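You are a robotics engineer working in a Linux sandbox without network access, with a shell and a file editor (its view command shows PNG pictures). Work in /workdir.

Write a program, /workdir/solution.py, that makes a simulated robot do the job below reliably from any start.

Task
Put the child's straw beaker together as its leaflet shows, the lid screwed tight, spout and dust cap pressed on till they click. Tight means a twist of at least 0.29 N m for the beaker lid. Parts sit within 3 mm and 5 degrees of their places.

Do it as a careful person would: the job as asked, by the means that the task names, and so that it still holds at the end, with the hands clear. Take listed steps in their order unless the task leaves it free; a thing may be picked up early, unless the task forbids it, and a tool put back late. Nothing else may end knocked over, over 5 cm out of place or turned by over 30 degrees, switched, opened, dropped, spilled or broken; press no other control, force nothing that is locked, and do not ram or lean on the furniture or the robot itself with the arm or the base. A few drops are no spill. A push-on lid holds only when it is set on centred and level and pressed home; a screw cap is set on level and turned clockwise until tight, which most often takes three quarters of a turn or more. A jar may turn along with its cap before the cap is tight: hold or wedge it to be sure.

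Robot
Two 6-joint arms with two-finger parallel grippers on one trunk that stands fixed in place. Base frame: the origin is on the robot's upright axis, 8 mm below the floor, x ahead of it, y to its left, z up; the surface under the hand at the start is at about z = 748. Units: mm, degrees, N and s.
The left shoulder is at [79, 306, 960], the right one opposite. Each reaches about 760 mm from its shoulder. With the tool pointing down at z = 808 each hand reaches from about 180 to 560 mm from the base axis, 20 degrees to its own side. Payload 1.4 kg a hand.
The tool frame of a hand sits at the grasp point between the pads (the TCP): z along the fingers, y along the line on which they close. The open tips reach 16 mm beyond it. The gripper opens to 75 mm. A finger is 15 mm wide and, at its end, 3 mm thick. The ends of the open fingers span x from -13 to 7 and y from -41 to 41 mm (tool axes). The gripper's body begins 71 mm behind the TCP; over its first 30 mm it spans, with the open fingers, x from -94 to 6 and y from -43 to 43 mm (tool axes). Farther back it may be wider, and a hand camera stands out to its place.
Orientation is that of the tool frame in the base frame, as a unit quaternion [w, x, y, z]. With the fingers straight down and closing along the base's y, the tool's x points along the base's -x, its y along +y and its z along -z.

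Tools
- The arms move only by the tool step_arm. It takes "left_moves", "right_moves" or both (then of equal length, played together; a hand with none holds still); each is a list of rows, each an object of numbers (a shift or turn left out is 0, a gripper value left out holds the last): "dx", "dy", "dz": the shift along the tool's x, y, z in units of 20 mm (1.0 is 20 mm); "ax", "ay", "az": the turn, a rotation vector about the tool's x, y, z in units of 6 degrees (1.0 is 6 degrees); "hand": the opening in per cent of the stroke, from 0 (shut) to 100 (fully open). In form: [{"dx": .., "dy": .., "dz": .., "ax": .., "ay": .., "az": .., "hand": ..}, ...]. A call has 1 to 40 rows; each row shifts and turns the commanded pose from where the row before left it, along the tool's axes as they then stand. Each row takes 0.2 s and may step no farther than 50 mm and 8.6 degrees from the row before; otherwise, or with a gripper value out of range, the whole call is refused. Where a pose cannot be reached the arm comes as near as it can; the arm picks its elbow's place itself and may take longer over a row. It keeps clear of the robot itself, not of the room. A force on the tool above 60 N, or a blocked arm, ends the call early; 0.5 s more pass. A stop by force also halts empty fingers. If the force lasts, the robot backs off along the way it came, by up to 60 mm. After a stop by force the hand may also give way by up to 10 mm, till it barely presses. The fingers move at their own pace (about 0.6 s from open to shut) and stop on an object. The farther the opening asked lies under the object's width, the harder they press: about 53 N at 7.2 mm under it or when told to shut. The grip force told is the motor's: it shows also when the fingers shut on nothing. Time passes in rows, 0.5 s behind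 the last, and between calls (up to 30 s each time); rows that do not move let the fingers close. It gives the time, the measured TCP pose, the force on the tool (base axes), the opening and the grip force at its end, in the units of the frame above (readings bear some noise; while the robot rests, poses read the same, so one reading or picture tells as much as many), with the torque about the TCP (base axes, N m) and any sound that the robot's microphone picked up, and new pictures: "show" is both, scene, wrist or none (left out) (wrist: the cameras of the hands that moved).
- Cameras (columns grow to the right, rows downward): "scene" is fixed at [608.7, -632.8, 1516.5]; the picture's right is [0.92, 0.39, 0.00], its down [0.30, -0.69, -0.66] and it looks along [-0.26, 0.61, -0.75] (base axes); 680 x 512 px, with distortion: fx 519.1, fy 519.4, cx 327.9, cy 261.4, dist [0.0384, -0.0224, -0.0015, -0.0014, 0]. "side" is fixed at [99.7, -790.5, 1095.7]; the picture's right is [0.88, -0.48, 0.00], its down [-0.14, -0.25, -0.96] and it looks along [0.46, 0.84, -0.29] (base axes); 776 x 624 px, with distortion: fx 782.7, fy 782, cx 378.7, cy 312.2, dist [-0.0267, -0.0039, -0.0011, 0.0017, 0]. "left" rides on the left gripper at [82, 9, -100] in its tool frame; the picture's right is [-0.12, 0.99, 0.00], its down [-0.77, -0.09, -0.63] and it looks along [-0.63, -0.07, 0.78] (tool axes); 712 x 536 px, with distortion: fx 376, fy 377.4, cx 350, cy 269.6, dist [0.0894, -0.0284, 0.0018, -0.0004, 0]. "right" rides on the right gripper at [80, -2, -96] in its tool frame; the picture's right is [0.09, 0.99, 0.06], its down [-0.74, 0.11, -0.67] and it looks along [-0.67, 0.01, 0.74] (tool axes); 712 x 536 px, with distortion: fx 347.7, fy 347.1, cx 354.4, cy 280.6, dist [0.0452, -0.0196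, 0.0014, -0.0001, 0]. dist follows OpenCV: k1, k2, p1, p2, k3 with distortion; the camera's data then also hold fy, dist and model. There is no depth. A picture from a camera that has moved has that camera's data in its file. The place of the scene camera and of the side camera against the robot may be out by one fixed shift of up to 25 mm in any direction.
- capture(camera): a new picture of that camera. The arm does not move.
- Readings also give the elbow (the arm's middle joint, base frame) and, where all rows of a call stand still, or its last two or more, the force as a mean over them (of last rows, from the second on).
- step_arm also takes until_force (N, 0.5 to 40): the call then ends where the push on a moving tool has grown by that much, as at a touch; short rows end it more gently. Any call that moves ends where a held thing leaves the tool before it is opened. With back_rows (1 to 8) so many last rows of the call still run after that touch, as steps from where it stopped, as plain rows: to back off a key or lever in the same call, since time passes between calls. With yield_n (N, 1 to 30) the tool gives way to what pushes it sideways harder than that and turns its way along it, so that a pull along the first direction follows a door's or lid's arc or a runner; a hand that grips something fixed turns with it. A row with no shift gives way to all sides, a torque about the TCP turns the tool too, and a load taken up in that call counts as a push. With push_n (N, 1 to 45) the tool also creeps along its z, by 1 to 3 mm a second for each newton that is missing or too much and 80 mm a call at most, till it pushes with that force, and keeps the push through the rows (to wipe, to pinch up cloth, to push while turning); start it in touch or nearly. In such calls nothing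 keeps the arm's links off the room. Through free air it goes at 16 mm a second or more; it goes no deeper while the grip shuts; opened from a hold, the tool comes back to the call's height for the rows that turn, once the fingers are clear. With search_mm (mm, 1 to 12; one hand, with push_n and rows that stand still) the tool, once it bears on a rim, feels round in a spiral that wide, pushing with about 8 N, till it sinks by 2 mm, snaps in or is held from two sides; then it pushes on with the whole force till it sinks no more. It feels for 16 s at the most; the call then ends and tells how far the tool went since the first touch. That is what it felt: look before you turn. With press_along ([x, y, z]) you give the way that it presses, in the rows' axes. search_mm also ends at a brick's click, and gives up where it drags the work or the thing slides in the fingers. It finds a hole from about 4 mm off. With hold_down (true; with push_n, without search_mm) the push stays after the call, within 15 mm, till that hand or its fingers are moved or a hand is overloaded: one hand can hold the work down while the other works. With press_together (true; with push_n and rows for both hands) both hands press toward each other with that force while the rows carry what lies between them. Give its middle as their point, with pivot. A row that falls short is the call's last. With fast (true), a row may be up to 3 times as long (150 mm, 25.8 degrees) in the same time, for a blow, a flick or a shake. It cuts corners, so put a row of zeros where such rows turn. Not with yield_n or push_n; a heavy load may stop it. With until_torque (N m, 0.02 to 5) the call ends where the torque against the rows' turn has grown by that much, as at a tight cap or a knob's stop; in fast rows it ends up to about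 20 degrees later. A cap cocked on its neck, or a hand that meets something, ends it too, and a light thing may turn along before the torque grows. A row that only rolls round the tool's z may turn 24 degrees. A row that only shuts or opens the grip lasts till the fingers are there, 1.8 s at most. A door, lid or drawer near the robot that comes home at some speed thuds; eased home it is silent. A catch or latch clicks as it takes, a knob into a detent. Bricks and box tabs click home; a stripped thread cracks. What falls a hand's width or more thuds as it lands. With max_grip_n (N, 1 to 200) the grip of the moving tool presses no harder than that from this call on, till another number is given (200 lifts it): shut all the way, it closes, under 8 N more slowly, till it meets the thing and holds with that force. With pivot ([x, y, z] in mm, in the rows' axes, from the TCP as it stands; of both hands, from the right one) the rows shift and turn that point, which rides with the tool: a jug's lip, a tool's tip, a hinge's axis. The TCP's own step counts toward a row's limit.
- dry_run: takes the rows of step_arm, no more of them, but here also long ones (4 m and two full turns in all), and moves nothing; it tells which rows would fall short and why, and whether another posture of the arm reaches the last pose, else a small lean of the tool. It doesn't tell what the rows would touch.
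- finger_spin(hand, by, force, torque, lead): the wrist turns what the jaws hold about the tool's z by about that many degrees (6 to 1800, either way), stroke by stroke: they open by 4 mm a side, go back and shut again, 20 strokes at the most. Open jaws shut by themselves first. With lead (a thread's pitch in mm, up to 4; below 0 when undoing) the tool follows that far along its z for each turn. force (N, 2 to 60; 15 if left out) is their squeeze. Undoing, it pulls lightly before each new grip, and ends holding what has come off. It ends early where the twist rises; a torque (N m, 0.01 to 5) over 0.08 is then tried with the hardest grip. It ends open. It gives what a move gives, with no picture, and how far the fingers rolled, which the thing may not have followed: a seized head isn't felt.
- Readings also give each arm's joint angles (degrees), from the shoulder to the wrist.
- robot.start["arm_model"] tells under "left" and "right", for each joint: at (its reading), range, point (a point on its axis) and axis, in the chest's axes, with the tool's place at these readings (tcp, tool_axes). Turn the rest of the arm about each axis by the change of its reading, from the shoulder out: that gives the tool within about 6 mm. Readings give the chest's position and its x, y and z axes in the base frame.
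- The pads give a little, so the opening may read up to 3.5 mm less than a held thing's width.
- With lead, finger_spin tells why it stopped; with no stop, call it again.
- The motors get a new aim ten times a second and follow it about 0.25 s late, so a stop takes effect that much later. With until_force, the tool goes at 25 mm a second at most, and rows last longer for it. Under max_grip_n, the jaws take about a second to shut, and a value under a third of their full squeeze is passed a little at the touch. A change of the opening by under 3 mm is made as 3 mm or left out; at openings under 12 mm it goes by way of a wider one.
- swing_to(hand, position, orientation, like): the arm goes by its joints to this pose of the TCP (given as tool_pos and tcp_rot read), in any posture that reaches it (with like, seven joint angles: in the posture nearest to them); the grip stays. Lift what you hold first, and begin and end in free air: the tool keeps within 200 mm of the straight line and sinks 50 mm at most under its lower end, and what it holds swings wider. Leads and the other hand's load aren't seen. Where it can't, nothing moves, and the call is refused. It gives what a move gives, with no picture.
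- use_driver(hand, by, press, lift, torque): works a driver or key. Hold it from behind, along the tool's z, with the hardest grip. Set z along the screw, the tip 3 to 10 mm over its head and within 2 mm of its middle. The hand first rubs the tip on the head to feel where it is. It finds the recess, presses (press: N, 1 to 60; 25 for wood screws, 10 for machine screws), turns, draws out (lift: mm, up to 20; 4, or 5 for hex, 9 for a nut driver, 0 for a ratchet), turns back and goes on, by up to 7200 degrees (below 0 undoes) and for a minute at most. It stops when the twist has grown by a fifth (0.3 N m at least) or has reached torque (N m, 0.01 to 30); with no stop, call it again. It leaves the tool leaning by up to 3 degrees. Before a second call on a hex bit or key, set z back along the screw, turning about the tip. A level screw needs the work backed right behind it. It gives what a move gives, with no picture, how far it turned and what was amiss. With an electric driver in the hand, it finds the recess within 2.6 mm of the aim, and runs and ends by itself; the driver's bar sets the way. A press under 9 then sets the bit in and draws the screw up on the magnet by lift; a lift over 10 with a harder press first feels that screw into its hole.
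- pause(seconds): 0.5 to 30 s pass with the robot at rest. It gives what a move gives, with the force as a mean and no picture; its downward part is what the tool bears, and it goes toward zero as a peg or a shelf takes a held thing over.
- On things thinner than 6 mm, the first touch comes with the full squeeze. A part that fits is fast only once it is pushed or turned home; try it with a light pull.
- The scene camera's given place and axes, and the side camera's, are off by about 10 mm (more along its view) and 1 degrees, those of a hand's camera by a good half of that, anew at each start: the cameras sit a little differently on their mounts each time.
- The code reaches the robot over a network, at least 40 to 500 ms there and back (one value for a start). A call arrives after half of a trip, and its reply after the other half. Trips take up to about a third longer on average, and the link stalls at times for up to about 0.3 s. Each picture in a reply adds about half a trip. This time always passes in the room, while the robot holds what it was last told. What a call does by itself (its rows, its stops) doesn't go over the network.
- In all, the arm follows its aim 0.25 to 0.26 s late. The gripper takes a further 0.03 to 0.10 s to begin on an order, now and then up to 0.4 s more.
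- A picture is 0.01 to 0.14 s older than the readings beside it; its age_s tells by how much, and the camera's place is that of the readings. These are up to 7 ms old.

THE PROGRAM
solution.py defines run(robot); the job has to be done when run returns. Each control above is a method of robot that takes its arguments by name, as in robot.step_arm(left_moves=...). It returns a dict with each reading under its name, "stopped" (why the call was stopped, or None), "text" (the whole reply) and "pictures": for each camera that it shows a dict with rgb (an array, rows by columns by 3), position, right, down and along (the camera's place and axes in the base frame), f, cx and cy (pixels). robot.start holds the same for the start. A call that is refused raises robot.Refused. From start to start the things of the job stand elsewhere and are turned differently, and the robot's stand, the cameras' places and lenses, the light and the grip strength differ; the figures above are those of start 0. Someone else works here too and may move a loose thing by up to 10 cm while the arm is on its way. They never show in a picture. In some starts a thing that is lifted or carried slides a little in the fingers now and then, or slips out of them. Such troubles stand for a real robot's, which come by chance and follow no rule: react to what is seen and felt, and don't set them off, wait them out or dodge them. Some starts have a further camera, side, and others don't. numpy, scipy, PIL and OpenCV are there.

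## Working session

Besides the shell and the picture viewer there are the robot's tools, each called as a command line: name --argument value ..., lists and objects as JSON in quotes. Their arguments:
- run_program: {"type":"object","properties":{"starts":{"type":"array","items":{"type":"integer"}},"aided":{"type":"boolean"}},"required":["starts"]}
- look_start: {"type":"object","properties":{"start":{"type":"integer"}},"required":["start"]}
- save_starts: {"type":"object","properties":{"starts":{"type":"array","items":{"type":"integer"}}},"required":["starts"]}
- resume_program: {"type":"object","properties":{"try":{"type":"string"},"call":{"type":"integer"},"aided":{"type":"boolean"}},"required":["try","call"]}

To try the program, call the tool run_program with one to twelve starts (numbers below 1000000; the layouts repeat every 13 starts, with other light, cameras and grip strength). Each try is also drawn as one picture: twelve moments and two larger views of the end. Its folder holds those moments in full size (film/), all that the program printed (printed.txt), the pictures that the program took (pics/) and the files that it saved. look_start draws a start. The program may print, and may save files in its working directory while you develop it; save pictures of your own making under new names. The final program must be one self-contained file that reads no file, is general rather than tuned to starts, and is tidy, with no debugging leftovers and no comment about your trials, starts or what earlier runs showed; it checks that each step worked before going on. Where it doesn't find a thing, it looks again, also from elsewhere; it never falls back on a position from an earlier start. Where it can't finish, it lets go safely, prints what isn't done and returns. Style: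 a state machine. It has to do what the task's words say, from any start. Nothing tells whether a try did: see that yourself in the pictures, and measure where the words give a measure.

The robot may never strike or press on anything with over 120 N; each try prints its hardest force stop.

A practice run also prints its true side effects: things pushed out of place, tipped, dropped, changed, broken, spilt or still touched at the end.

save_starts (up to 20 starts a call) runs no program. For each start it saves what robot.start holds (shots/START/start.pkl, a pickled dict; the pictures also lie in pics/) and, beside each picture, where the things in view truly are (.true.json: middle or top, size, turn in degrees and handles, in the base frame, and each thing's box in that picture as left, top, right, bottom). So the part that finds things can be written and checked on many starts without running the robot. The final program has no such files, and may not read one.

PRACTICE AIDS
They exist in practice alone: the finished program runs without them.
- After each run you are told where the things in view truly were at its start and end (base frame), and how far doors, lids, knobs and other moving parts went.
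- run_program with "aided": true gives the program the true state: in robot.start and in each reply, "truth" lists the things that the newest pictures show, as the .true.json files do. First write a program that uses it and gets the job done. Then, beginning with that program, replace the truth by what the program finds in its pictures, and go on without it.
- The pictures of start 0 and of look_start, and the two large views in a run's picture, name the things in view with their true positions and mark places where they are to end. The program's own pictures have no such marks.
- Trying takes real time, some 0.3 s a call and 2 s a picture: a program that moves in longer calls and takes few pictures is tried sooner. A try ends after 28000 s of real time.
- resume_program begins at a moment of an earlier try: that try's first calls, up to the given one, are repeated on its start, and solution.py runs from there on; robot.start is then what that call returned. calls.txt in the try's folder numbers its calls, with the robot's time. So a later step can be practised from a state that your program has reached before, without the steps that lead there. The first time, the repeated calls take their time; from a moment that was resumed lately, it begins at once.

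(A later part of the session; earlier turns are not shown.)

```bash
cd /workdir && cat src/g_job.py
```

```text
# ------------------------------------------------------------------------------------------------
# The job
# ------------------------------------------------------------------------------------------------

HOVER = 8.0          # how far over its entry a part is lined up
FIRM = 60.0          # N: the hardest grip
PUSHES = (12, 20, 28, 36, 44, 50)  # N: tried in turn on a push fit
TIGHT = 0.55         # N m as read: the 0.29 asked, and ample allowance for the joints' friction
TWIST = 100 * DEG    # a stroke of tightening
SETBACKS = 6         # so many are borne for each part
HEADINGS = turn(Z, np.arange(0, 360, 15) * DEG)
FOOT = shift(16 * Z) @ turn(Y, -140 * DEG) @ DOWN @ shift(-PAD)  # the grasp on the beaker's foot
# The left hand's poses for looking over the table: x, y, z, heading, lean, sway and opening.
LOOKOUTS = ((290, 400, 1000, 0, -10, 0, 75), (270, 230, 1000, 0, -15, 0, 0),
            (330, 150, 1020, -35, 5, 0, 0), (420, 170, 980, -10, 10, 25, 75),
            (450, 300, 1000, 0, 15, 0, 0), (420, 420, 990, -60, 0, -15, 0),
            (380, 200, 1000, 50, 0, 10, 37), (330, 330, 1050, 0, 10, 0, 0))


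class Askew(Setback):
    """A part is seen on the beaker, but not in its place."""


class State(enum.Enum):
    SURVEY = enum.auto()    # look over the table and find everything
    CHOOSE = enum.auto()    # take the leaflet's next step and plan for it
    PICK = enum.auto()
    PUT_DOWN = enum.auto()  # put what is held on the table, nearer or another way round
    SET_ON = enum.auto()    # put what is held on the beaker
    INSPECT = enum.auto()   # bring the cameras to a part that is found on the beaker
    CHECK = enum.auto()     # see that the part sits in its place
    REFIT = enum.auto()     # plan to take it again if it doesn't
    SCREW = enum.auto()
    TIGHTEN = enum.auto()
    PRESS = enum.auto()
    RECOVER = enum.auto()   # after a setback: draw back, to look again
    LEAVE = enum.auto()     # let go, clear the hands and tell what isn't done
    END = enum.auto()


FASTENINGS = {LID: (State.SCREW, State.TIGHTEN), SPOUT: (State.PRESS,), CAP: (State.PRESS,)}


class Job:
    """The state machine. Each state is a method that gives the next state.

    pending lists the states that the part last set on still needs to be fast.
    """

    def __init__(self, robot):
        self.arms = [Arm(robot, name) for name in SIDES]
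        self.world = World(robot, self.arms)
        self.body = self.world.body
        self.plan = self.work_spot = None
        self.pending = []
        self.setbacks = Counter()

    @property
    def loose(self):
        """The parts that aren't on the beaker yet, in the leaflet's order."""
        return [part for part in self.world.parts[1:] if part not in self.body.load]

    @property
    def holder(self):
        return next((arm for arm in self.arms if arm.held), None)

    def travel(self, arm, joints):
        for stop in Planner(self.world, arm).route(joints):
            arm.travel(stop)

    def go_home(self, arm):
        if np.abs(arm.home - arm.joints).max() > 8 * DEG:
            self.travel(arm, arm.home)
        if not arm.held and arm.opening < STROKE - 3:
            arm.open()

    def sight(self, arm, thing, reach=(12, 12, 3)):
        """Makes sure with a hand's camera of where a thing is, and gives the view."""
        view = self.world.view(arm.name)
        if not self.world.track(thing, [view], reach):
            raise Setback(f"the {thing.model.name} isn't seen where it should be")
        return view

    def sight_held(self, arm):
        view = self.world.view(arm.name)
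        if not self.world.track_held(arm, view):
            raise Setback(f"the {arm.held.model.name} isn't seen in the fingers")
        return view

    def approach(self, arm, thing, grasp):
        """Brings the open hand before a grasp on a thing, with the other hand out of the way."""
        self.go_home(self.world.partner(arm))
        arm.open()
        self.travel(arm, arm.calibration.joints(thing.pose @ grasp @ BACK))
        self.sight(arm, thing)

    # SURVEY ---------------------------------------------------------------------------------------

    def survey(self):
        world, views = self.world, []
        if not world.boards:
            for arm in self.arms:
                world.find_bracket(arm)
                arm.travel(arm.home)
        for arm in self.arms:
            views += [world.view(arm.name)] if arm.held else self.look_around(arm)
        views += world.fixed_views()
        if world.boards:
            world.register(views)
        elif not world.calibrate(views):
            raise Setback("the boards aren't seen")
        things = [t for t in [self.body] + self.loose if t not in [arm.held for arm in self.arms]]
        if self.body in world.find_all(things, views):
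            raise Setback("the beaker isn't found")
        if self.body in things:
            self.take_stock(views)
        return State.CHOOSE

    def look_around(self, arm):
        """Views from high over the table; after each setback they are taken from other places."""
        count, views = sum(self.setbacks.values()), []
        aside = circle(5)[count % 5] * 30 * (count > 0)
        for x, y, z, heading, lean, sway, opening in LOOKOUTS:
            tool = (shift(aside + [x, y * arm.side, z]) @ turn(Z, heading * arm.side * DEG)
                    @ turn(Y, -lean * DEG) @ turn(X, -sway * arm.side * DEG) @ DOWN)
            arm.travel(arm.calibration.joints(tool).clip(JOINT_LOW, JOINT_HIGH))
            arm.open(opening)
            views.append(self.world.view(arm.name))
        arm.travel(arm.home)
        arm.open()
        return views

    def take_stock(self, views):
        """Sees which parts are on the beaker: some may have come off, or the next fallen on."""
        world, load = self.world, self.body.load
        nearest = world.best_views(views, self.body.middle, [])
        while load and world.quality(load[-1], nearest) < 0.6 * FAINT:
            world.find(self.unload(), views)
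        for part in self.loose[:1]:
            if part.pose is None and world.find_on_beaker(part, nearest) < FAINT:
                part.pose = None

    def accept(self, part):
        self.body.load.append(part)
        part.carrier = self.body
        part.spread = leeway((1, 1, 0.5 + part.model.proud), (0.7, 0.7, 10))
        self.pending = list(FASTENINGS.get(part.model, ()))

    def unload(self):
        part, self.pending = self.body.load.pop(), []
        part.carrier = None
        return part

    # CHOOSE ---------------------------------------------------------------------------------------

    def choose(self):
        body = self.body
        if self.holder:
            return self.carry_on(self.holder)
        if tilt(body.pose) > 20 * DEG:
            self.plan = self.plan_move(body, self.work_places())
        elif not self.loose and not self.pending:
            return State.LEAVE
        elif not self.pending and self.world.is_on_beaker(self.loose[0]):
            return State.INSPECT
        elif self.is_astray():
            self.plan = self.plan_move(body, self.work_places())
        elif self.pending:
            return self.pending[0]
        elif self.loose[0].pose is None:
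            raise Setback(f"the {self.loose[0].model.name} isn't found")
        else:
            self.plan = self.plan_fitting(self.loose[0]) or self.plan_staging(self.loose[0])
        return State.PICK

    def is_astray(self):
        """Whether the beaker stands off the place where it is worked on, and can be taken there."""
        if self.work_spot is None:
            self.work_places()
        distance = norm(self.work_spot - self.body.pose[:3, 3])
        return distance > (60 if self.body.load else 25) and State.SCREW not in self.pending

    def carry_on(self, arm):
        """Plans for a thing as it sits in the fingers, and gives the state that puts it."""
        if arm.held is self.body:
            self.plan = self.plan_move(self.body, self.work_places())
        else:
            self.plan = self.plan_fitting(arm.held)
            if self.plan:
                return State.SET_ON
            self.plan = self.plan_staging(arm.held)
        if not self.plan:
            raise Setback(f"the {arm.held.model.name} can't be put down as it is held")
        return State.PUT_DOWN

    def handy_spot(self, thing, radius):
        """A free place that is within both arms' reach, and well within one's."""
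        spots, room = self.world.free_spots(thing, radius)
        near, far = np.sort([norm((spots - arm.calibration.root[:3, 3])[:, :2], axis=1)
                             for arm in self.arms], 0)
        costs = 3 * np.maximum(near, 410) + far - 3 * np.minimum(room, 110) + 8 * spots[:, 2]
        return spots[(costs + 30 * np.maximum(radius + 30 - room, 0)).argmin()]

    def work_places(self):
        self.work_spot = self.handy_spot(self.body, 40)
        return shift(self.work_spot) @ HEADINGS

    def plan_move(self, thing, places, lift=LIFT):
        """The best way for either arm to get a thing to one of the places, or None."""
        world, holder = self.world, self.holder
        plans = [Planner(world, arm, [thing], world.partner(arm).home).move(thing, places, lift)
                 for arm in ([holder] if holder and holder.held is thing else self.arms)]
        return min(filter(None, plans), key=lambda plan: plan.cost, default=None)

    def plan_fitting(self, part):
        places = part.seat_on(self.body, part.model.drop) @ HEADINGS
        return self.plan_move(part, places, self.body.points[:, 2].max() + 20 - places[0, 2, 3])

    def plan_staging(self, part):
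        """The best way to put a part down so that it can be fitted from there, or None.

        Failing that, it is put down as nearly upright as can be, and left to settle.
        """
        world, plans = self.world, []
        spot = self.handy_spot(part, part.radius + 10) - Z * world.table.height
        for lean in part.model.rests:
            spins = HEADINGS[::12] if part.model is RING and lean % 180 else HEADINGS
            for pose in shift(spot) @ world.resting_poses(part, lean)[::3 if lean % 180 else 99]:
                first = None if lean == 0 and part.model is STRAW else self.plan_move(part, pose @ spins)
                second = first and self.plan_fitting(Thing(part.model, part.table, pose))
                if second:
                    plans.append((first.cost + 2 * second.cost, len(plans), first))
            if plans:
                return min(plans)[2]
        for lean, height in itertools.product(range(0, 181, 20), (0, 20)):
            poses = shift(spot + height * Z) @ world.resting_poses(part, lean)[::2]
            if plan := self.plan_move(part, np.vstack(poses[:, None] @ HEADINGS[::2])):
                return plan
        return None

    # PICK and PUT_DOWN ----------------------------------------------------------------------------

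    def pick(self):
        if not self.plan:
            raise Setback("the next part can't be reached")
        self.take(self.plan, self.plan.thing.model.squeeze)
        return self.carry_on(self.plan.arm)

    def take(self, plan, squeeze):
        arm, thing = plan.arm, plan.thing
        self.approach(arm, thing, plan.grasp)
        arm.open(plan.opening)
        arm.reach(thing.pose @ plan.grasp, (1.8, 1.2))
        TRACE("grasp", offset(inv(thing.pose @ plan.grasp) @ arm.tool, np.eye(4)))
        arm.close(squeeze, plan.width)
        arm.hold(thing)
        arm.grip = shift(-Y * (arm.grip @ plan.grasp)[1, 3]) @ arm.grip
        arm.clicked = False
        planner = Planner(self.world, arm)
        if not self.world.is_on_beaker(thing) and (aside := planner.way_aside()).any():
            arm.glide(shift(aside) @ arm.tool)
        arm.glide(shift(planner.way_up()) @ arm.tool)
        self.sight_held(arm)

    def put_down(self):
        plan, arm = self.plan, self.plan.arm
        tool = plan.place @ inv(arm.grip)
        self.go_home(self.world.partner(arm))
        self.travel(arm, arm.calibration.joints(shift(plan.lift * Z) @ tool))
        if self.world.track_held(arm, self.world.view(arm.name)):
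            tool = arm.aligned(plan.place)
        arm.glide(shift(-2 * Z) @ tool, 3)
        arm.let_go(plan.opening)
        plan.thing.move(shift(-self.world.altitude(plan.thing) * Z) @ plan.thing.pose)
        self.sight(arm, plan.thing)
        return State.CHOOSE

    # SET_ON and CHECK -----------------------------------------------------------------------------

    def watch(self, arm, part):
        """Takes a camera to where it sees a part go on, across the other camera's sight."""
        body, other = self.body, self.world.partner(arm)
        sight = (other.tool @ other.calibration.mount)[:3, 3] - body.middle
        heights = np.linspace(50, max(130, part.model.entry + 50), 5)
        mouth = place(body.pose, grid(span(25, 25), span(25, 25), heights))
        self.travel(arm, Planner(self.world, arm).lookout(mouth, [part, body] + body.load, sight))

    def set_on(self):
        plan, arm, part = self.plan, self.plan.arm, self.plan.thing
        self.travel(arm, arm.calibration.joints(shift(plan.lift * Z) @ plan.place @ inv(arm.grip)))
        self.watch(self.world.partner(arm), part)
        self.measure()
        for attempt in range(6):
            self.hover()
            if self.enter():
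                break
            arm.dip(-HOVER)
            self.measure()
        else:
            raise Setback(f"the {part.model.name} doesn't go on")
        tool = arm.aligned(part.seat_on(self.body, part.model.drop))
        if arm.tool[2, 3] > tool[2, 3] + 3:
            arm.glide(tool, 3)
        arm.let_go(plan.opening)
        part.clicked = arm.clicked
        return State.CHECK

    def measure(self):
        """Looks with both hands' cameras; gives where the held part's foot is from its gate."""
        world, arm, part = self.world, self.plan.arm, self.plan.thing
        views = [self.sight_held(arm), world.view(world.partner(arm).name)]
        world.track(self.body, views[:1])
        world.align(views[1])
        if min(world.compare(part, views)) < FOUND:
            raise Setback("the beaker isn't seen where it should be")
        arm.hold(part)
        relative = inv(world.gate(part)) @ part.pose
        TRACE("relative", relative[:3, 3], relative[:2, 2] / DEG)
        return relative[:3, 3]

    def hover(self):
        """Brings the held part to where a dip takes it through its gate."""
        arm, play = self.plan.arm, self.plan.thing.model.play
        for correction in range(6):
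            tool = arm.aligned(self.world.gate(arm.held))
            joints = arm.calibration.joints(tool, arm.sense)
            joints = joints + SHOULDER * HOVER / arm.tip(joints)[1][2]
            miss = arm.miss(joints)
            TRACE("miss", miss)
            if correction and (miss < (play, 3.5)).all():
                break
            if norm(miss) > 5:
                arm.glide(arm.calibration.tool(joints))
            arm.settle(joints, (0.7 * play, 2.5))
            self.measure()

    def enter(self):
        """Dips the held part; gives whether it has gone through its gate."""
        foot = (inv(self.world.gate(self.plan.thing)) @ self.plan.thing.pose)[:3, 3]
        for attempt in range(2):
            self.plan.arm.dip(foot[2] + 5)
            foot = self.measure()
            if norm(foot[:2]) > 3:
                break
            if foot[2] < -1.6:
                return True
        return False

    def inspect(self):
        for arm in self.arms:
            self.watch(arm, self.loose[0])
        return State.CHECK

    def check(self):
        world, part = self.world, self.loose[0]
        views = sorted([world.view(arm.name) for arm in self.arms],
                       key=lambda view: norm(view.eye - self.body.middle))
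        world.track(self.body, views[:1], (12, 12, 6))
        world.align(views[1])
        world.find_on_beaker(part, views)
        if min(world.compare(part, views)) < FAINT:
            part.pose = None
            raise Setback(f"the {part.model.name} isn't seen on the beaker")
        if not self.is_seated(part, part.model.proud):
            raise Askew(f"the {part.model.name} doesn't sit in its place")
        self.accept(part)
        return State.CHOOSE

    def refit(self):
        self.plan = self.plan_fitting(self.loose[0]) or self.plan_staging(self.loose[0])
        return State.PICK

    def is_seated(self, part, proud=0.0):
        """Whether a part is on the axis, level and as far down as it should be."""
        relative, point = inv(part.seat_on(self.body)) @ part.pose, part.grips[0].height * Z
        error = place(relative, point[None])[0] - point
        TRACE("seated", error, relative[:2, 2] / DEG)
        return norm(error[:2]) < 2.8 and error[2] < proud + 2.2 and tilt(relative) < 4.5 * DEG

    def is_home(self, arm, part):
        """Looks at a part that has been screwed or pressed on; gives whether it is right down."""
        view = self.sight(arm, self.body)
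        fit([view], [self.body] + self.body.load, [self.body, part], self.world.things)
        TRACE("compare", part, [view], [self.world.quality(part, [view])])
        return self.world.quality(part, [view]) > 0.6 * FAINT and self.is_seated(part)

    # SCREW, TIGHTEN and PRESS ---------------------------------------------------------------------

    def over(self, height, rolls=(0.0,)):
        """The arm that best holds its tool upright over the beaker, rolling; and the first grasp."""
        grasps = turn(Z, np.arange(0, 360, 5) * DEG) @ shift(height * Z) @ DOWN @ shift(-PAD)
        options = []
        for arm in self.arms:
            joints = arm.calibration.joints(self.body.pose @ grasps[:, None] @ [BACK, *turn(Z, rolls)])
            costs = (strain(joints) + np.abs(joints[..., 2] - np.pi / 2)).max(1)
            options.append((costs.min(), arm, grasps[costs.argmin()]))
        cost, arm, grasp = min(options, key=lambda option: option[0])
        if np.isinf(cost):
            raise Setback("the beaker stands too far away")
        return arm, grasp

    def screw(self):
        """Turns the lid down its thread, pressing the beaker on the table so that it stays."""
        body, lid = self.body, self.body.load[-1]
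        height, width, *_ = body.grips[0]
        arm, grasp = self.over(height + 2, np.linspace(0, np.pi, 7))
        self.approach(arm, body, grasp)
        tool = body.pose @ grasp
        for stroke in range(8):
            tool = shift((body.pose @ grasp - tool)[:3, 3]) @ tool
            arm.reach(tool, (1.5, 2))
            arm.close(FIRM, width)
            arm.press(25)
            arm.roll(tool, np.pi, 6 * DEG, 25)
            arm.press(0)
            arm.release()
            arm.roll(arm.tool, -np.pi, 8 * DEG)
            if self.is_home(arm, lid) and stroke >= 2:
                break
        else:
            self.unload()
            raise Setback("the lid doesn't go down its thread")
        arm.glide(arm.tool @ BACK)
        self.pending.remove(State.SCREW)
        return State.CHOOSE

    def tighten(self):
        """On the table the beaker turns along, so it is lifted and the other hand holds it."""
        world, body = self.world, self.body
        height, width, *_ = body.grips[0]
        arm, grasp = self.over(height)
        helper = world.partner(arm)
        self.take(Move(0.0, arm, body, grasp, width), FIRM)
        posture, foothold = self.meeting(arm, helper)
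        self.travel(arm, posture)
        self.sight_held(arm)
        self.travel(helper, helper.calibration.joints(body.pose @ foothold @ BACK))
        self.sight(helper, body, (12, 12, 12))
        helper.reach(body.pose @ foothold, (2, 2))
        helper.close(FIRM, width)
        for stroke in range(8):
            if self.twist(arm):
                break
            helper.hold(body)
            arm.release()
            arm.roll(arm.tool, -TWIST, 8 * DEG)
            arm.close(FIRM, width)
            arm.hold(body)
            helper.held = None
        else:
            raise Setback("the lid doesn't get tight")
        self.pending.remove(State.TIGHTEN)
        arm.press(0)
        helper.let_go()
        self.go_home(helper)
        self.sight_held(arm)
        return State.CHOOSE

    def meeting(self, arm, helper):
        """Where an arm can hold the beaker aslant by its lid while the helper takes its foot.

        Gives the arm's posture, and the helper's grasp.
        """
        world = self.world
        options = grid(span(60, 60) + 420, span(100, 50), world.table.height + span(45, 30) + 125,
                       (span(20, 20) - 90 * helper.side) * DEG, np.array([60, 70, 80]) * DEG)
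        beakers = shift(options[:, :3]) @ turn(Z, options[:, 3]) @ turn(Y, options[:, 4])
        beakers = (beakers[:, None] @ HEADINGS)[:, :, None]
        holds = arm.calibration.joints(beakers @ inv(arm.grip) @ turn(Z, [0, TWIST / 2, TWIST]))
        helps = helper.calibration.joints(beakers @ FOOT @ [np.eye(4), BACK])
        costs = [(strain(joints) + 5 * np.abs(joints[..., 3:]).sum(-1)).max(-1)
                 for joints in (holds, helps)]
        first, second = [cost.argmin(1) for cost in costs]
        planners = [Planner(world, a, [self.body], world.partner(a).home)
                    for a in (arm, helper)]

        def surcharge(i):
            rooms = [planners[0].room(joints, STROKE, True) for joints in holds[i, first[i]]]
            rooms += [planners[1].room(joints, STROKE) for joints in helps[i, second[i]]]
            return crowding(min(rooms), 15, 35)

        _, i = cheapest(costs[0].min(1) + costs[1].min(1) + options[:, 2] / 5, surcharge, 400)
        if i is None:
            raise Setback("the hands can't meet")
        return holds[i, first[i], 0], inv(HEADINGS[first[i]]) @ HEADINGS[second[i]] @ FOOT

    @staticmethod
    def twist(arm):
        """Turns the lid by one stroke, a little at a time. Gives whether it has become tight."""
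        tool, twists = arm.tool, [0.0]
        for angle in np.arange(6 * DEG, TWIST, 6 * DEG):
            arm.follow(arm.calibration.joints(tool @ turn(Z, [angle - 3 * DEG, angle])))
            twists.append(-arm.moment @ arm.tool[:3, 2])
            if np.mean(twists[-2:]) > TIGHT:
                break
        TRACE("twists", np.round(twists, 2).tolist())
        return np.mean(twists[-2:]) > TIGHT

    def press(self):
        """Presses the last part down with the fingertips, harder and harder until it clicks."""
        body, part = self.body, self.body.load[-1]
        button = body.local(part.pose[:3, 3])[2] + part.model.button
        clicked = self.plan.thing is part and self.plan.arm.clicked
        arm, grasp = self.over(button * part.scale + 12)
        self.approach(arm, body, grasp)
        arm.reach(body.pose @ grasp, (1, 2))
        arm.close(FIRM)
        arm.clicked = False
        for push in PUSHES:
            arm.press(push)
            TRACE("push", push, arm.force, (inv(part.pose) @ arm.tool)[:3, 3], arm.opening)
            if arm.clicked:
                break
        arm.press(0)
        arm.let_go()
        if not (self.is_home(arm, part) and (clicked or arm.clicked)):
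            self.unload()
            raise Setback(f"the {part.model.name} doesn't click home")
        self.pending.remove(State.PRESS)
        return State.CHOOSE

    # RECOVER and LEAVE ----------------------------------------------------------------------------

    def after_setback(self, state, setback):
        """The state that follows one that has failed."""
        self.setbacks[len(self.body.load)] += 1
        if state is State.LEAVE:
            return State.END
        if max(self.setbacks.values()) > SETBACKS:
            return State.LEAVE
        return State.REFIT if isinstance(setback, Askew) else State.RECOVER

    def recover(self):
        for arm in self.arms:
            arm.press(0)
            if arm.opening < 3:
                arm.held = None
        for arm in sorted(self.arms, key=lambda arm: bool(arm.held)):
            self.draw_back(arm)
        for arm in sorted(self.arms, key=lambda arm: bool(arm.held)):
            self.go_home(arm)
        if self.holder:
            self.world.track_held(self.holder, self.world.view(self.holder.name))
        return State.SURVEY

    def draw_back(self, arm):
        """Takes a hand out from among the things, or lifts what it holds clear of the beaker."""
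        if not arm.held:
            if Planner.hand_gap(arm.tool, arm.opening, self.world.points) < 20:
                arm.let_go(0)
        elif self.world.is_on_beaker(arm.held):
            rise = self.body.points[:, 2].max() + 20 - arm.held.points[:, 2].min()
            arm.glide(shift(max(rise, 0) * Z) @ arm.tool)

    def leave(self):
        if self.holder:
            self.recover()
        if self.holder:
            self.lay_down(self.holder)
        self.recover()
        return State.END

    def lay_down(self, arm):
        """Puts what is held on a free place, whichever way up it is."""
        thing = arm.held
        spot = self.handy_spot(thing, thing.radius + 10)
        foot = np.r_[thing.middle[:2], thing.points[:, 2].min()]
        self.plan = self.plan_move(thing, shift(spot) @ HEADINGS @ shift(-foot) @ thing.pose)
        if self.plan:
            with suppress(Setback):
                self.put_down()

    def undone(self):
        words = {State.SCREW: "screwed down", State.TIGHTEN: "tight", State.PRESS: "pressed home"}
        return ([f"the {self.body.load[-1].model.name} isn't {words[state]}" for state in self.pending]
                + [f"the {part.model.name} isn't fitted" for part in self.loose])


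def run(robot):
    job, state = Job(robot), State.SURVEY
    while state is not State.END:
        try:
            state = getattr(job, state.name.lower())()
        except (Setback, robot.Refused) as setback:
            print(f"{state.name}: {setback}")
            state = job.after_setback(state, setback)
    print("Not done: " + "; ".join(job.undone()) if job.undone() else "The beaker is put together.")
```

```bash
cd /workdir && cat src/d_arm.py src/e_world.py
```

```text
# ------------------------------------------------------------------------------------------------
# Arms
# ------------------------------------------------------------------------------------------------

STROKE = 75.0
ROW_KEYS, ROW_UNITS = ("dx", "dy", "dz", "ax", "ay", "az"), leeway(20, 6)
SHOULDER = np.eye(6)[1]
FINGERTIP = np.array([1.0, 0.0, 16.0])
PAD = np.array([0.0, 0.0, 8.0])
BACK = shift(-40 * Z)  # from a grasp to where the tool comes from and goes to


class Setback(Exception):
    """A step didn't work out. The job looks again and goes on from what it sees."""


class Arm:
    """One arm: its readings, the aim of its motors, what it holds and the calls that move it.

    home is a posture high up and out of the other arm's way, grip the held thing's pose in the
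    tool's frame, and sense the way that each joint last moved.
    """

    FRICTION = DEG * np.array([.3, .85, .85, .55, .45, .45])
    STIFFNESS = 1000 * np.array([80, 75, 75, 9, 9, 9])  # N mm a radian

    def __init__(self, robot, name):
        self.robot, self.name, self.side = robot, name, SIDES[name]
        bracket = inv(self.read_pose(robot.start)) @ camera_pose(robot.start["pictures"][name])
        self.calibration = Calibration(self.side, bracket)
        self.home = DEG * np.array([22 * self.side, 0, 98, 76, 0, 20 * self.side])
        self.held = self.grip = None
        self.clicked = False
        self.sense = np.zeros(6)
        self.read(robot.start)
        self.aim = self.goal = self.joints
        self.push = 0.0

    def read_pose(self, reply):
        rotation = Rotation.from_quat(np.roll(reply[self.name + "_tcp_rot"], -1))
        return shift(reply[self.name + "_tool_pos"]) @ turn(rotation.as_rotvec())

    def read(self, reply):
        self.joints = solve_joints(inv(self.calibration.root) @ self.read_pose(reply))
        self.opening = reply[self.name + "_width"]
        self.force = np.array(reply.get(self.name + "_mean force", reply[self.name + "_ft_force"]))
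        self.moment = np.array(reply[self.name + "_moment"])
        if self.held:
            self.held.move(self.tool @ self.grip)

    @property
    def tool(self):
        return self.calibration.tool(self.joints, self.sense)

    def hand(self):
        return Thing(hand_model(round(self.opening)), pose=self.tool)

    def play(self, rows, **options):
        """Plays rows until they end or the robot stops them, and gives the last reply."""
        for first in range(0, len(rows), 40):
            reply = self.robot.step_arm(**{self.name + "_moves": rows[first:first + 40]}, **options)
            self.read(reply)
            self.clicked |= any(sound in str(reply.get("heard")) for sound in ("snap", "click"))
            if reply["stopped"] or "out of reach" in reply["text"]:
                self.aim, self.push = self.joints, 0.0
                raise Setback(f"the {self.name} arm stopped: {reply['stopped'] or 'out of reach'}")
        return reply

    def send(self, aims, **options):
        """Takes the motors' aim through these joint angles, a row for each where that can be."""
        aims = np.clip(aims, JOINT_LOW - 2 * DEG, JOINT_HIGH + 2 * DEG)
        poses = chain(np.vstack([self.aim, aims]))[:, 6]
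        poses = np.vstack([poses[:1]] + [straight(start, end, 48, 8.4 * DEG)
                                         for start, end in zip(poses, poses[1:])])
        steps = [offset(step, np.eye(4)) / ROW_UNITS for step in inv(poses[:-1]) @ poses[1:]]
        self.aim = aims[-1]
        return self.play([dict(zip(ROW_KEYS, step.tolist())) for step in steps], **options)

    def wind_up(self, joints, push):
        """How far the motors' aim must lie beyond the joints to push straight down at the TCP."""
        frames = self.calibration.frames(joints)
        return -push * joint_slopes(frames, frames[6, :3, 3])[2] / self.STIFFNESS

    def follow(self, path, push=0.0, **options):
        """Follows a path of joint angles, while the push on the work goes over to the one given.

        A joint trails its aim by its friction, so the aim leads. In the end it is taken back,
        or else the next jolt would let the joints creep on.
        """
        aims, lead = [], np.zeros(6)
        steps = np.diff(np.vstack([self.goal if self.push else self.joints, path]), axis=0)
        for joints, step, force in zip(path, steps, np.linspace(self.push, push, len(path) + 1)[1:]):
            lead = np.clip(lead + 4 * step, -self.FRICTION, self.FRICTION)
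            self.sense = np.clip(self.sense + step / (0.15 * DEG), -1, 1)
            aims.append(joints + lead + self.wind_up(joints, force))
        self.goal, self.push = path[-1], push
        return self.send(aims + 3 * aims[-1:] + [aims[-1] - lead], **options)

    def press(self, push):
        """Eases the push over to a new one, with the tool in its place."""
        count = int(abs(push - self.push) / 4) + 1
        return self.follow([self.goal if self.push else self.joints] * count, push)

    def travel(self, joints):
        """Goes through free air, easing in and out. The aim then lies within the friction."""
        count = int(np.abs(joints - self.joints) @ [1, 1, 0.7, 0.5, 0.5, 0.5] / (8 * DEG)) + 3
        shares = (1 - np.cos(np.linspace(0, np.pi, count + 1)[1:])) / 2
        self.follow(self.joints + shares[:, None] * (joints - self.joints))
        self.aim = self.joints + np.clip(self.aim - self.joints, -self.FRICTION, self.FRICTION)

    def glide(self, tool, step=5.0):
        """Moves the tool straight to a pose nearby."""
        path = self.calibration.joints(straight(self.tool, tool, step, step * 0.6 * DEG))
        self.follow(path.clip(JOINT_LOW - DEG, JOINT_HIGH + DEG))

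    def aligned(self, pose):
        """The tool's pose that gives the held thing the foot and the axis of this pose."""
        return coaxial(self.tool @ self.grip, pose) @ inv(self.grip)

    def tip(self, joints):
        """Where the held thing's foot, or else the TCP, is; and how the shoulder moves it."""
        frames = self.calibration.frames(joints, self.sense)
        point = (frames[6] @ self.grip if self.held else frames[6])[:3, 3]
        return point, joint_slopes(frames, point)[:3, 1]

    def miss(self, joints):
        """How far the tip is from its place at these joints: beside a dip's way, and in height."""
        goal, way = self.tip(joints)
        error = self.tip(self.joints)[0] - goal
        return np.array([norm(error - way * error[2] / way[2]), abs(error[2])])

    def settle(self, joints, within):
        """Lands on joint angles nearby, with a dying shake that frees the joints from friction."""
        shake = np.outer(np.r_[np.linspace(3, 1, 8) * ([1, -1] * 4), 0],
                         self.FRICTION * [1, 1, -1, 1, 1, 1])
        self.sense = np.zeros(6)
        for attempt in range(20):
            self.send(joints + shake)
            self.aim = joints + (self.joints - joints) / (2 + attempt / 2)
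            if (self.miss(joints) / max(1, attempt / 8) < within).all():
                break

    def reach(self, tool, within):
        self.glide(tool)
        if (self.miss(self.calibration.joints(tool, self.sense)) > within).any():
            self.settle(self.calibration.joints(tool), within)

    def dip(self, depth):
        """Lowers the tip by the shoulder alone: the other joints stay stuck, so it can't stray."""
        change = -SHOULDER * depth / self.tip(self.joints)[1][2]
        self.follow(np.linspace(self.joints, self.joints + change, 7)[1:])

    def hold(self, thing):
        self.held, self.grip = thing, inv(self.tool) @ thing.pose

    def release(self, opening=STROKE):
        """Opens by degrees, so that the thing doesn't cling to a finger."""
        for width in (self.opening + 3, self.opening + 7, max(opening, self.opening + 10)):
            self.open(width)

    def let_go(self, opening=STROKE):
        self.release(opening)
        self.glide(self.tool @ BACK)

    def roll(self, tool, angle, step, push=0.0):
        """Turns the tool clockwise about its own axis, from a pose on."""
        angles = np.linspace(0, angle, int(abs(angle) / step) + 2)[1:]
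        self.follow(self.calibration.joints(tool @ turn(Z, angles)), push)

    def open(self, opening=STROKE):
        self.held = None
        self.play([{"hand": float(np.clip(100 * opening / STROKE, 0, 100))}])

    def close(self, force, width=None):
        """Shuts the fingers, on something of this width if one is given."""
        self.play([{"hand": 0}, {}, {}], max_grip_n=force)
        TRACE("width", self.opening, width)
        if width and not max(width - 8, 3) < self.opening < width + 3:
            raise Setback(f"the {self.name} fingers stopped at {self.opening} mm, not {width:.0f}")


# ------------------------------------------------------------------------------------------------
# The world: where things are
# ------------------------------------------------------------------------------------------------

MAP_STEP = 8
MAP_X, MAP_Y = np.arange(180, 860, MAP_STEP), np.arange(-720, 720, MAP_STEP)
FAINT, FOUND, SURE = 0.35, 0.48, 0.6  # grades of a fit's quality


def mosaic(views, images, heights, others):
    """The mean of an image of each view, seen from above at these heights."""
    points = grid(MAP_X, MAP_Y, heights)
    total, count = 0.0, 0.5
    for view, image in zip(views, images):
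        shown = view.shows(points, others).reshape(-1, len(heights))
        total += shown * sample(image, view.project(points).reshape(-1, len(heights), 2), 2)
        count += shown
    return (total / count).mean(1).reshape(len(MAP_X), -1)


def summits(scores, apart, count):
    """The indices of a map's highest peaks, and their places."""
    rows, columns = np.nonzero((scores == ndimage.maximum_filter(scores, apart)) & (scores > 0.01))
    best = np.argsort(-scores[rows, columns])[:count]
    return [((i, j), np.array([MAP_X[i], MAP_Y[j], 0.0])) for i, j in zip(rows[best], columns[best])]


class World:
    """What the cameras have shown of the things on the table."""

    def __init__(self, robot, arms):
        self.robot, self.arms = robot, arms
        self.table = Table(height=745.0)
        self.parts = [Thing(model, self.table) for model in LEAFLET_ORDER]
        self.body = self.parts[0]
        self.boards, self.calibrated = [], False
        self.leaflet = Thing(LEAFLET)
        self.whites = {name: np.ones(3) for name in robot.start["pictures"]}

    @property
    def things(self):
        return [t for t in self.boards + [self.leaflet] + self.parts if t.pose is not None]

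    @property
    def points(self):
        return np.vstack([np.zeros((0, 3))] + [thing.points for thing in self.things])

    def partner(self, arm):
        return self.arms[arm is self.arms[0]]

    def is_on_beaker(self, part):
        """Whether a part is on the beaker or over it, however it may sit."""
        return (part is not self.body and part.pose is not None
                and norm(self.body.local(part.middle)[:2]) < 25
                and self.body.local(part.middle)[2] > 30)

    def gate(self, part):
        """The pose at which a part enters its hosts, which may sit a little off the axis."""
        spots = [host.pose[:3, 3] + host.pose[:3, 2] * (part.model.entry - host.model.seat) * host.scale
                 for host in self.parts if host.model in part.model.hosts]
        return shift(np.mean(spots, 0) - self.body.pose[:3, 3]) @ self.body.pose

    def view(self, name):
        picture = self.robot.capture(camera=name)["pictures"][name]
        arms = sorted(self.arms, key=lambda arm: arm.name != name)
        hands = [arm.hand() for arm in arms]
        if arms[0].name != name:
            return View(picture, self.whites[name], hands)
        posture = arms[0].joints, arms[0].sense
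        return View(picture, self.whites[name], hands, arms[0].calibration, posture)

    def fixed_views(self):
        return [self.view(name) for name in self.whites if name not in SIDES]

    def find_bracket(self, arm):
        """Finds how a camera sits on its hand, from the outline of the open fingers."""
        view = View(self.robot.capture(camera=arm.name)["pictures"][arm.name], np.ones(3))
        view.pose = arm.calibration.bracket
        fingers = Thing(Model("fingers", "dark", [FingerOutline(arm.opening)]))
        depths = shift(span(36, 3)[:, None] * view.pose[:3, 2])
        shifts = grid(span(21, 1), span(21, 1.5)) @ view.pose[:3, :2].T
        ranked = scan([view], fingers, depths, shifts, 2, [])
        merit = best_fit([view], fingers, [pose for _, pose in ranked[:4]], leeway(5, 0.5), [])
        if merit > FOUND:
            arm.calibration.bracket = inv(fingers.pose) @ view.pose
        return merit

    def board_guesses(self, views):
        """Where the views, roughly laid together, show light squares on a darker ground."""
        light = mosaic(views, [view.tint("light") for view in views], [self.table.height], [])
        ticks = span(24 * MAP_STEP, MAP_STEP)
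        headings, scores = turn(Z, np.arange(0, 90, 5) * DEG), []
        for heading in headings:
            out = np.abs(grid(ticks, ticks) @ heading[:2, :2]).max(1) - BOARD_HALF
            inside, border = out < 0, (out > 5) & (out < 45)
            kernel = inside / inside.sum() - border / border.sum()
            scores.append(cv2.filter2D(light, -1, kernel.reshape(len(ticks), -1)))
        return [shift(spot + Z * self.table.height) @ headings[np.argmax(scores, 0)[index]]
                for index, spot in summits(np.max(scores, 0), 35, 4)]

    def sight_board(self, views, guess):
        """Fits a board in each view by itself, since the cameras' poses are still in doubt."""
        board, sightings, merit = Thing(PLAIN_BOARD), [], 0.0
        poses = guess @ turn(Z, span(25, 5) * DEG)
        shifts = grid(span(72, 8), span(72, 8), span(60, 15))
        for view in views:
            score, pose = scan([view], board, poses, shifts, 12, [])[0]
            if score > 0.15:
                board.assume(pose, leeway(15, 4))
                sighting, = fit([view], [board], [board], [], (10, 8, 5, 3, 2, 1, 1))
                if sighting.count > 70 and quality([sighting]) > 0.55 and tilt(board.pose) < 0.25:
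                    sightings.append(sighting)
                    merit += score * sighting.hits
        board.table = self.table
        board.assume(guess, leeway(50, (0.01, 0.01, 20)))
        return merit, board, sightings

    def calibrate(self, views):
        """Finds the two boards and, by them, the table and the errors of the arms."""
        found = [self.sight_board(views, guess) for guess in self.board_guesses(views)]
        found = [result[1:] for result in sorted(found, key=lambda result: -result[0])[:2]]
        if len(found) < 2 or len(found[1][1]) < 3:
            return False
        self.boards = [board for board, _ in found]
        unknowns = views + self.boards + [self.table] + [arm.calibration for arm in self.arms]
        for reach in np.geomspace(150, 2, 14):
            adjust(found[0][1] + found[1][1], unknowns, reach)
        fit(views, self.boards, unknowns, [], (8, 5, 3, 2, 1))
        for board in self.boards:
            self.name_board(board, views)
        self.balance(views)
        self.find_leaflet(views)
        return True

    def register(self, views):
        """Finds the cameras' poses of new views by the boards."""
        fixed = [view for view in views if not view.calibration]
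        sightings = []
        for board in self.boards:
            for sighting in self.sight_board(fixed, board.pose)[2]:
                sighting.thing = board
                sightings.append(sighting)
        for reach in np.geomspace(50, 2, 8) if sightings else ():
            adjust(sightings, fixed, reach)
        fit(views, self.boards, views + self.boards, self.things, (8, 5, 3, 2, 1))

    @staticmethod
    def name_board(board, views):
        """Tells by its fixtures which board it is and which way round it lies."""
        trials = []
        for model, heading in itertools.product((STRAW_BOARD, DRYING_BOARD), range(4)):
            trial = Thing(model, board.table, board.pose @ turn(Z, heading * 90 * DEG))
            sightings = [Sighting(view, trial, [], 1.5) for view in views]
            trials.append((sum(s.hits - 0.4 * s.count for s in sightings), trial))
        best = max(trials, key=lambda trial: trial[0])[1]
        board.model = best.model
        board.assume(best.pose, board.spread)

    def balance(self, views):
        """Takes each camera's white from the boards."""
        patch = grid(span(110, 10), span(110, 10), [BOARD_TOP])
        points = np.vstack([place(board.pose, patch) for board in self.boards])
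        for white in self.whites.values():
            colours = [sample(view.rgb, view.project(points)[None])[0, view.shows(points)]
                       for view in views if view.white is white]
            colours = np.vstack(colours + [np.ones(3)]) + 1.0
            bright = colours[colours.sum(1) >= np.median(colours.sum(1))]
            white[:] = np.median(bright / bright[:, 1:2], axis=0)

    def find_leaflet(self, views):
        poses = shift([780, 0, self.table.height]) @ turn(Z, (span(40, 5) - 90) * DEG)
        shifts = grid(span(220, 14), span(490, 14), [0])
        ranked = scan(views[::2], self.leaflet, poses, shifts, 20, [])
        poses = [pose for _, pose in ranked[:3]]
        ranked = scan(views, self.leaflet, poses, grid(span(12, 3), span(12, 3), [0]), 8, [])
        return best_fit(views, self.leaflet, [ranked[0][1]], leeway(10, (1, 1, 5)), [])

    def evidence(self, view, colour):
        """Where a view may show a thing of this colour. White things show as light ridges."""
        if colour == "white":
            light = np.log((view.coarse(2) / view.white).min(2) + 30).astype(np.float32)
            ridges = cv2.morphologyEx(light, cv2.MORPH_TOPHAT, np.ones((9, 9)))
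            image = view.tint(colour) * ramp(ridges, 0.1, 0.14)
        else:
            image = view.tint(colour).copy()
        printed = view.project(self.leaflet.edges(view.eye)[0]).clip(-9999, 9999) / 2
        cv2.fillConvexPoly(image, cv2.convexHull(printed.astype(np.int32)), 0)
        return cv2.GaussianBlur(image, (0, 0), 2)

    def resting_poses(self, thing, lean):
        """A thing's poses at one lean with all headings, its middle over the origin."""
        headings = np.arange(0, 360, 15)
        if lean % 180 == 0:
            headings = headings[:12] if thing.model is RING else headings[:1]
        pose = turn(X, lean * DEG) @ shift(-thing.model.ball[0] * thing.scale)
        foot = place(pose, thing.cloud)[:, 2].min()
        return shift(Z * (self.table.height - foot)) @ turn(Z, headings * DEG) @ pose

    def ground(self, points):
        """The height of the table, or of a board, under each point."""
        on_board = np.any([np.abs(board.local(points)[..., :2]).max(-1) < BOARD_HALF
                           for board in self.boards], 0)
        return self.table.height + on_board * BOARD_TOP * self.table.scale

    def altitude(self, thing):
        return (thing.points[:, 2] - self.ground(thing.points)).min()

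    def free_spots(self, thing, radius):
        """Flat places of this radius on or between the boards, and how much room each has."""
        rim = ConvexHull(np.vstack([board.points[:, :2] for board in self.boards])).equations
        spots = grid(MAP_X, MAP_Y, [0])
        spots = spots[(spots[:, :2] @ rim[:, :2].T + rim[:, 2]).max(1) < -35]
        spots[:, 2] = self.ground(spots)
        spots = spots[(self.ground(spots[:, None] + radius * circle(24)) == spots[:, 2:]).all(1)]
        points = np.vstack([t.points for t in self.things if t not in [thing] + thing.load])
        points = points[points[:, 2] > self.table.height + 12]
        return spots, cKDTree(points[:, :2]).query(spots[:, :2])[0]

    def find_all(self, things, views):
        """Finds things, refines the calibration by them and gives those that aren't found."""
        missing = [thing for thing in sorted(things, key=lambda t: t.model.colour == "white")
                   if not self.find(thing, views)]
        found = self.boards + [thing for thing in things if thing not in missing]
        unknowns = views + found
        if not self.calibrated:
            unknowns += [self.table] + [arm.calibration for arm in self.arms]
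        fit(views, found, unknowns, self.things, (2, 1, 1))
        for board in self.boards:
            board.assume(board.pose, leeway(3, (0.01, 0.01, 1)))
        self.calibrated = True
        return missing

    def find(self, thing, views):
        """Looks for a loose thing where it was, then all over the table. Gives whether it is found."""
        others = [other for other in self.things if other not in [thing] + thing.load]
        results = [(FAINT, thing.pose) if thing.load else (FOUND, None)]
        if thing.pose is not None:
            nearest = self.best_views(views, thing.middle, others)
            results.append((self.refit(thing, nearest, [thing.pose], leeway(5, 5)), thing.pose))
        if results[-1][0] < SURE:
            colours = {part.model.colour for part in [thing] + thing.load[:1]}
            images = [sum(self.evidence(view, colour) for colour in colours) for view in views]
            for lean in thing.model.rests:
                results += self.search(thing, lean, views, images, others)
        merit, pose = max(results, key=lambda result: result[0])
        TRACE("found", thing, merit, pose)
        thing.assume(pose, leeway(2, 3))
        return merit > results[0][0]

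    def search(self, thing, lean, views, images, others):
        """Fits a thing that lies at this lean wherever its colour shows; gives (quality, pose)."""
        poses = self.resting_poses(thing, lean)
        shifts = grid(*[span(40 if thing.load else 20, 4)] * 2, (0, 8, 16))
        extent = np.ptp(place(poses[0], thing.cloud), axis=0)
        heights = self.table.height + 8 + extent[2] * np.array([0.4, 0.65, 0.9])
        votes = ndimage.gaussian_filter(mosaic(views, images, heights, others),
                                        extent[:2].max() / 4 / MAP_STEP)
        for index, spot in summits(votes, 5, 6):
            if votes[index] < 0.15 * votes.max():
                break
            nearest = self.best_views(views, spot + Z * heights[1], others)
            ranked = scan(nearest[:4], thing, shift(spot) @ poses, shifts, 4, others + thing.load)
            starts = [pose for score, pose in ranked[:2] if score > 0.1]
            if starts:
                merit = self.refit(thing, nearest, starts, leeway(5, 12))
                if -4 < self.altitude(thing) < 12:
                    yield merit, thing.pose

    def find_on_beaker(self, part, views):
        """Looks for a part at its seat and over it, where it may sit askew. Gives the quality."""
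        seat, rise = part.seat_on(self.body), (part.model.entry - part.model.seat) * part.scale
        headings = turn(Z, np.arange(0, 180, 5 if part.model is RING else 180) * DEG)
        level = scan(views, part, seat @ headings, np.zeros((1, 3)), 4, self.things)[0][1]
        merit = best_fit(views, part, [level], leeway(3, 3), self.things)
        if merit < SURE:
            first, middle = part.pose, part.middle
            poses = [about(middle, turn(lean)) @ level
                     for lean in grid(span(24, 8), span(24, 8), [0]) * DEG]
            shifts = grid(span(8, 2), span(8, 2), np.arange(0, rise + 5, 2))
            starts = [pose for _, pose in scan(views, part, poses, shifts, 3, self.things)[:3]]
            askew = best_fit(views, part, starts, leeway(3, 5), self.things)
            if askew > merit + 0.1:
                return askew
            part.assume(first, leeway(3, 3))
        return merit

    @staticmethod
    def best_views(views, point, others):
        """The views that show most of what is round a point, best first."""
        points = point + grid((-25, 0, 25), (-25, 0, 25), (-15, 15))
        merits = [view.shows(points, others).mean() ** 2 * view.focal[0] / norm(point - view.eye)
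                  for view in views]
        return [views[i] for i in np.argsort(merits)[::-1][:7]]

    def refit(self, thing, views, starts, spread):
        """Fits a thing from these poses, the likeliest first; a ring on it may have turned."""
        thing.move(starts[0])
        for ring in [part for part in thing.load if part.model is RING]:
            headings = ring.pose @ turn(Z, span(88, 2) * DEG)
            ring.move(scan(views, ring, headings, np.zeros((1, 3)), 4, self.things)[0][1])
        return best_fit(views, thing, starts, spread, self.things)

    def track(self, thing, views, reach=(12, 12, 3), leans=(np.eye(4),), spread=leeway(3, 2)):
        """Fits a thing that should be near its pose. If it isn't seen there, the pose stays."""
        before = thing.pose
        poses = [about(thing.middle, lean) @ before for lean in leans]
        shifts = grid(*[span(distance, 1.5) for distance in reach])
        ranked = scan(views, thing, poses, shifts, 2.5, self.things)
        merit = self.refit(thing, views, [pose for _, pose in ranked[:2]] + [before], spread)
        TRACE("track", thing, views, merit, before)
        if merit < FOUND:
            thing.assume(before, spread)
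        return merit >= FOUND

    def track_held(self, arm, view):
        """Finds how a thing sits in the fingers, between which it may have slid and swivelled."""
        for reach, swivel in ((6, span(18, 3)), (15, span(90, 6))):
            leans = turn(arm.tool[:3, 1], swivel * DEG)
            if self.track(arm.held, [view], [reach] * 3, leans, leeway(3, 4)):
                arm.hold(arm.held)
                return True
        return False

    def quality(self, thing, views):
        return quality([Sighting(view, thing, self.things, 1.5) for view in views])

    def align(self, view):
        """Shifts a view so that it shows the beaker where that is taken to be."""
        pose, middle = self.body.pose, self.body.middle
        self.track(self.body, [view], (12, 12, 9))
        view.pose = shift(middle - self.body.middle) @ view.pose
        self.body.assume(pose, self.body.spread)

    def compare(self, part, views):
        """Fits a part and the beaker together; the first view's pose is taken as right.

        Gives the quality of each one's fit.
        """
        things = [part, self.body] + self.body.load
        sightings = fit(views, things, things + views[1:], self.things, (3, 2, 1.5, 1, 1))
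        merits = [quality([s for s in sightings if (s.thing is part) == own]) for own in (1, 0)]
        TRACE("compare", part, views, merits, sightings)
        return merits


def TRACE(*a): pass
```

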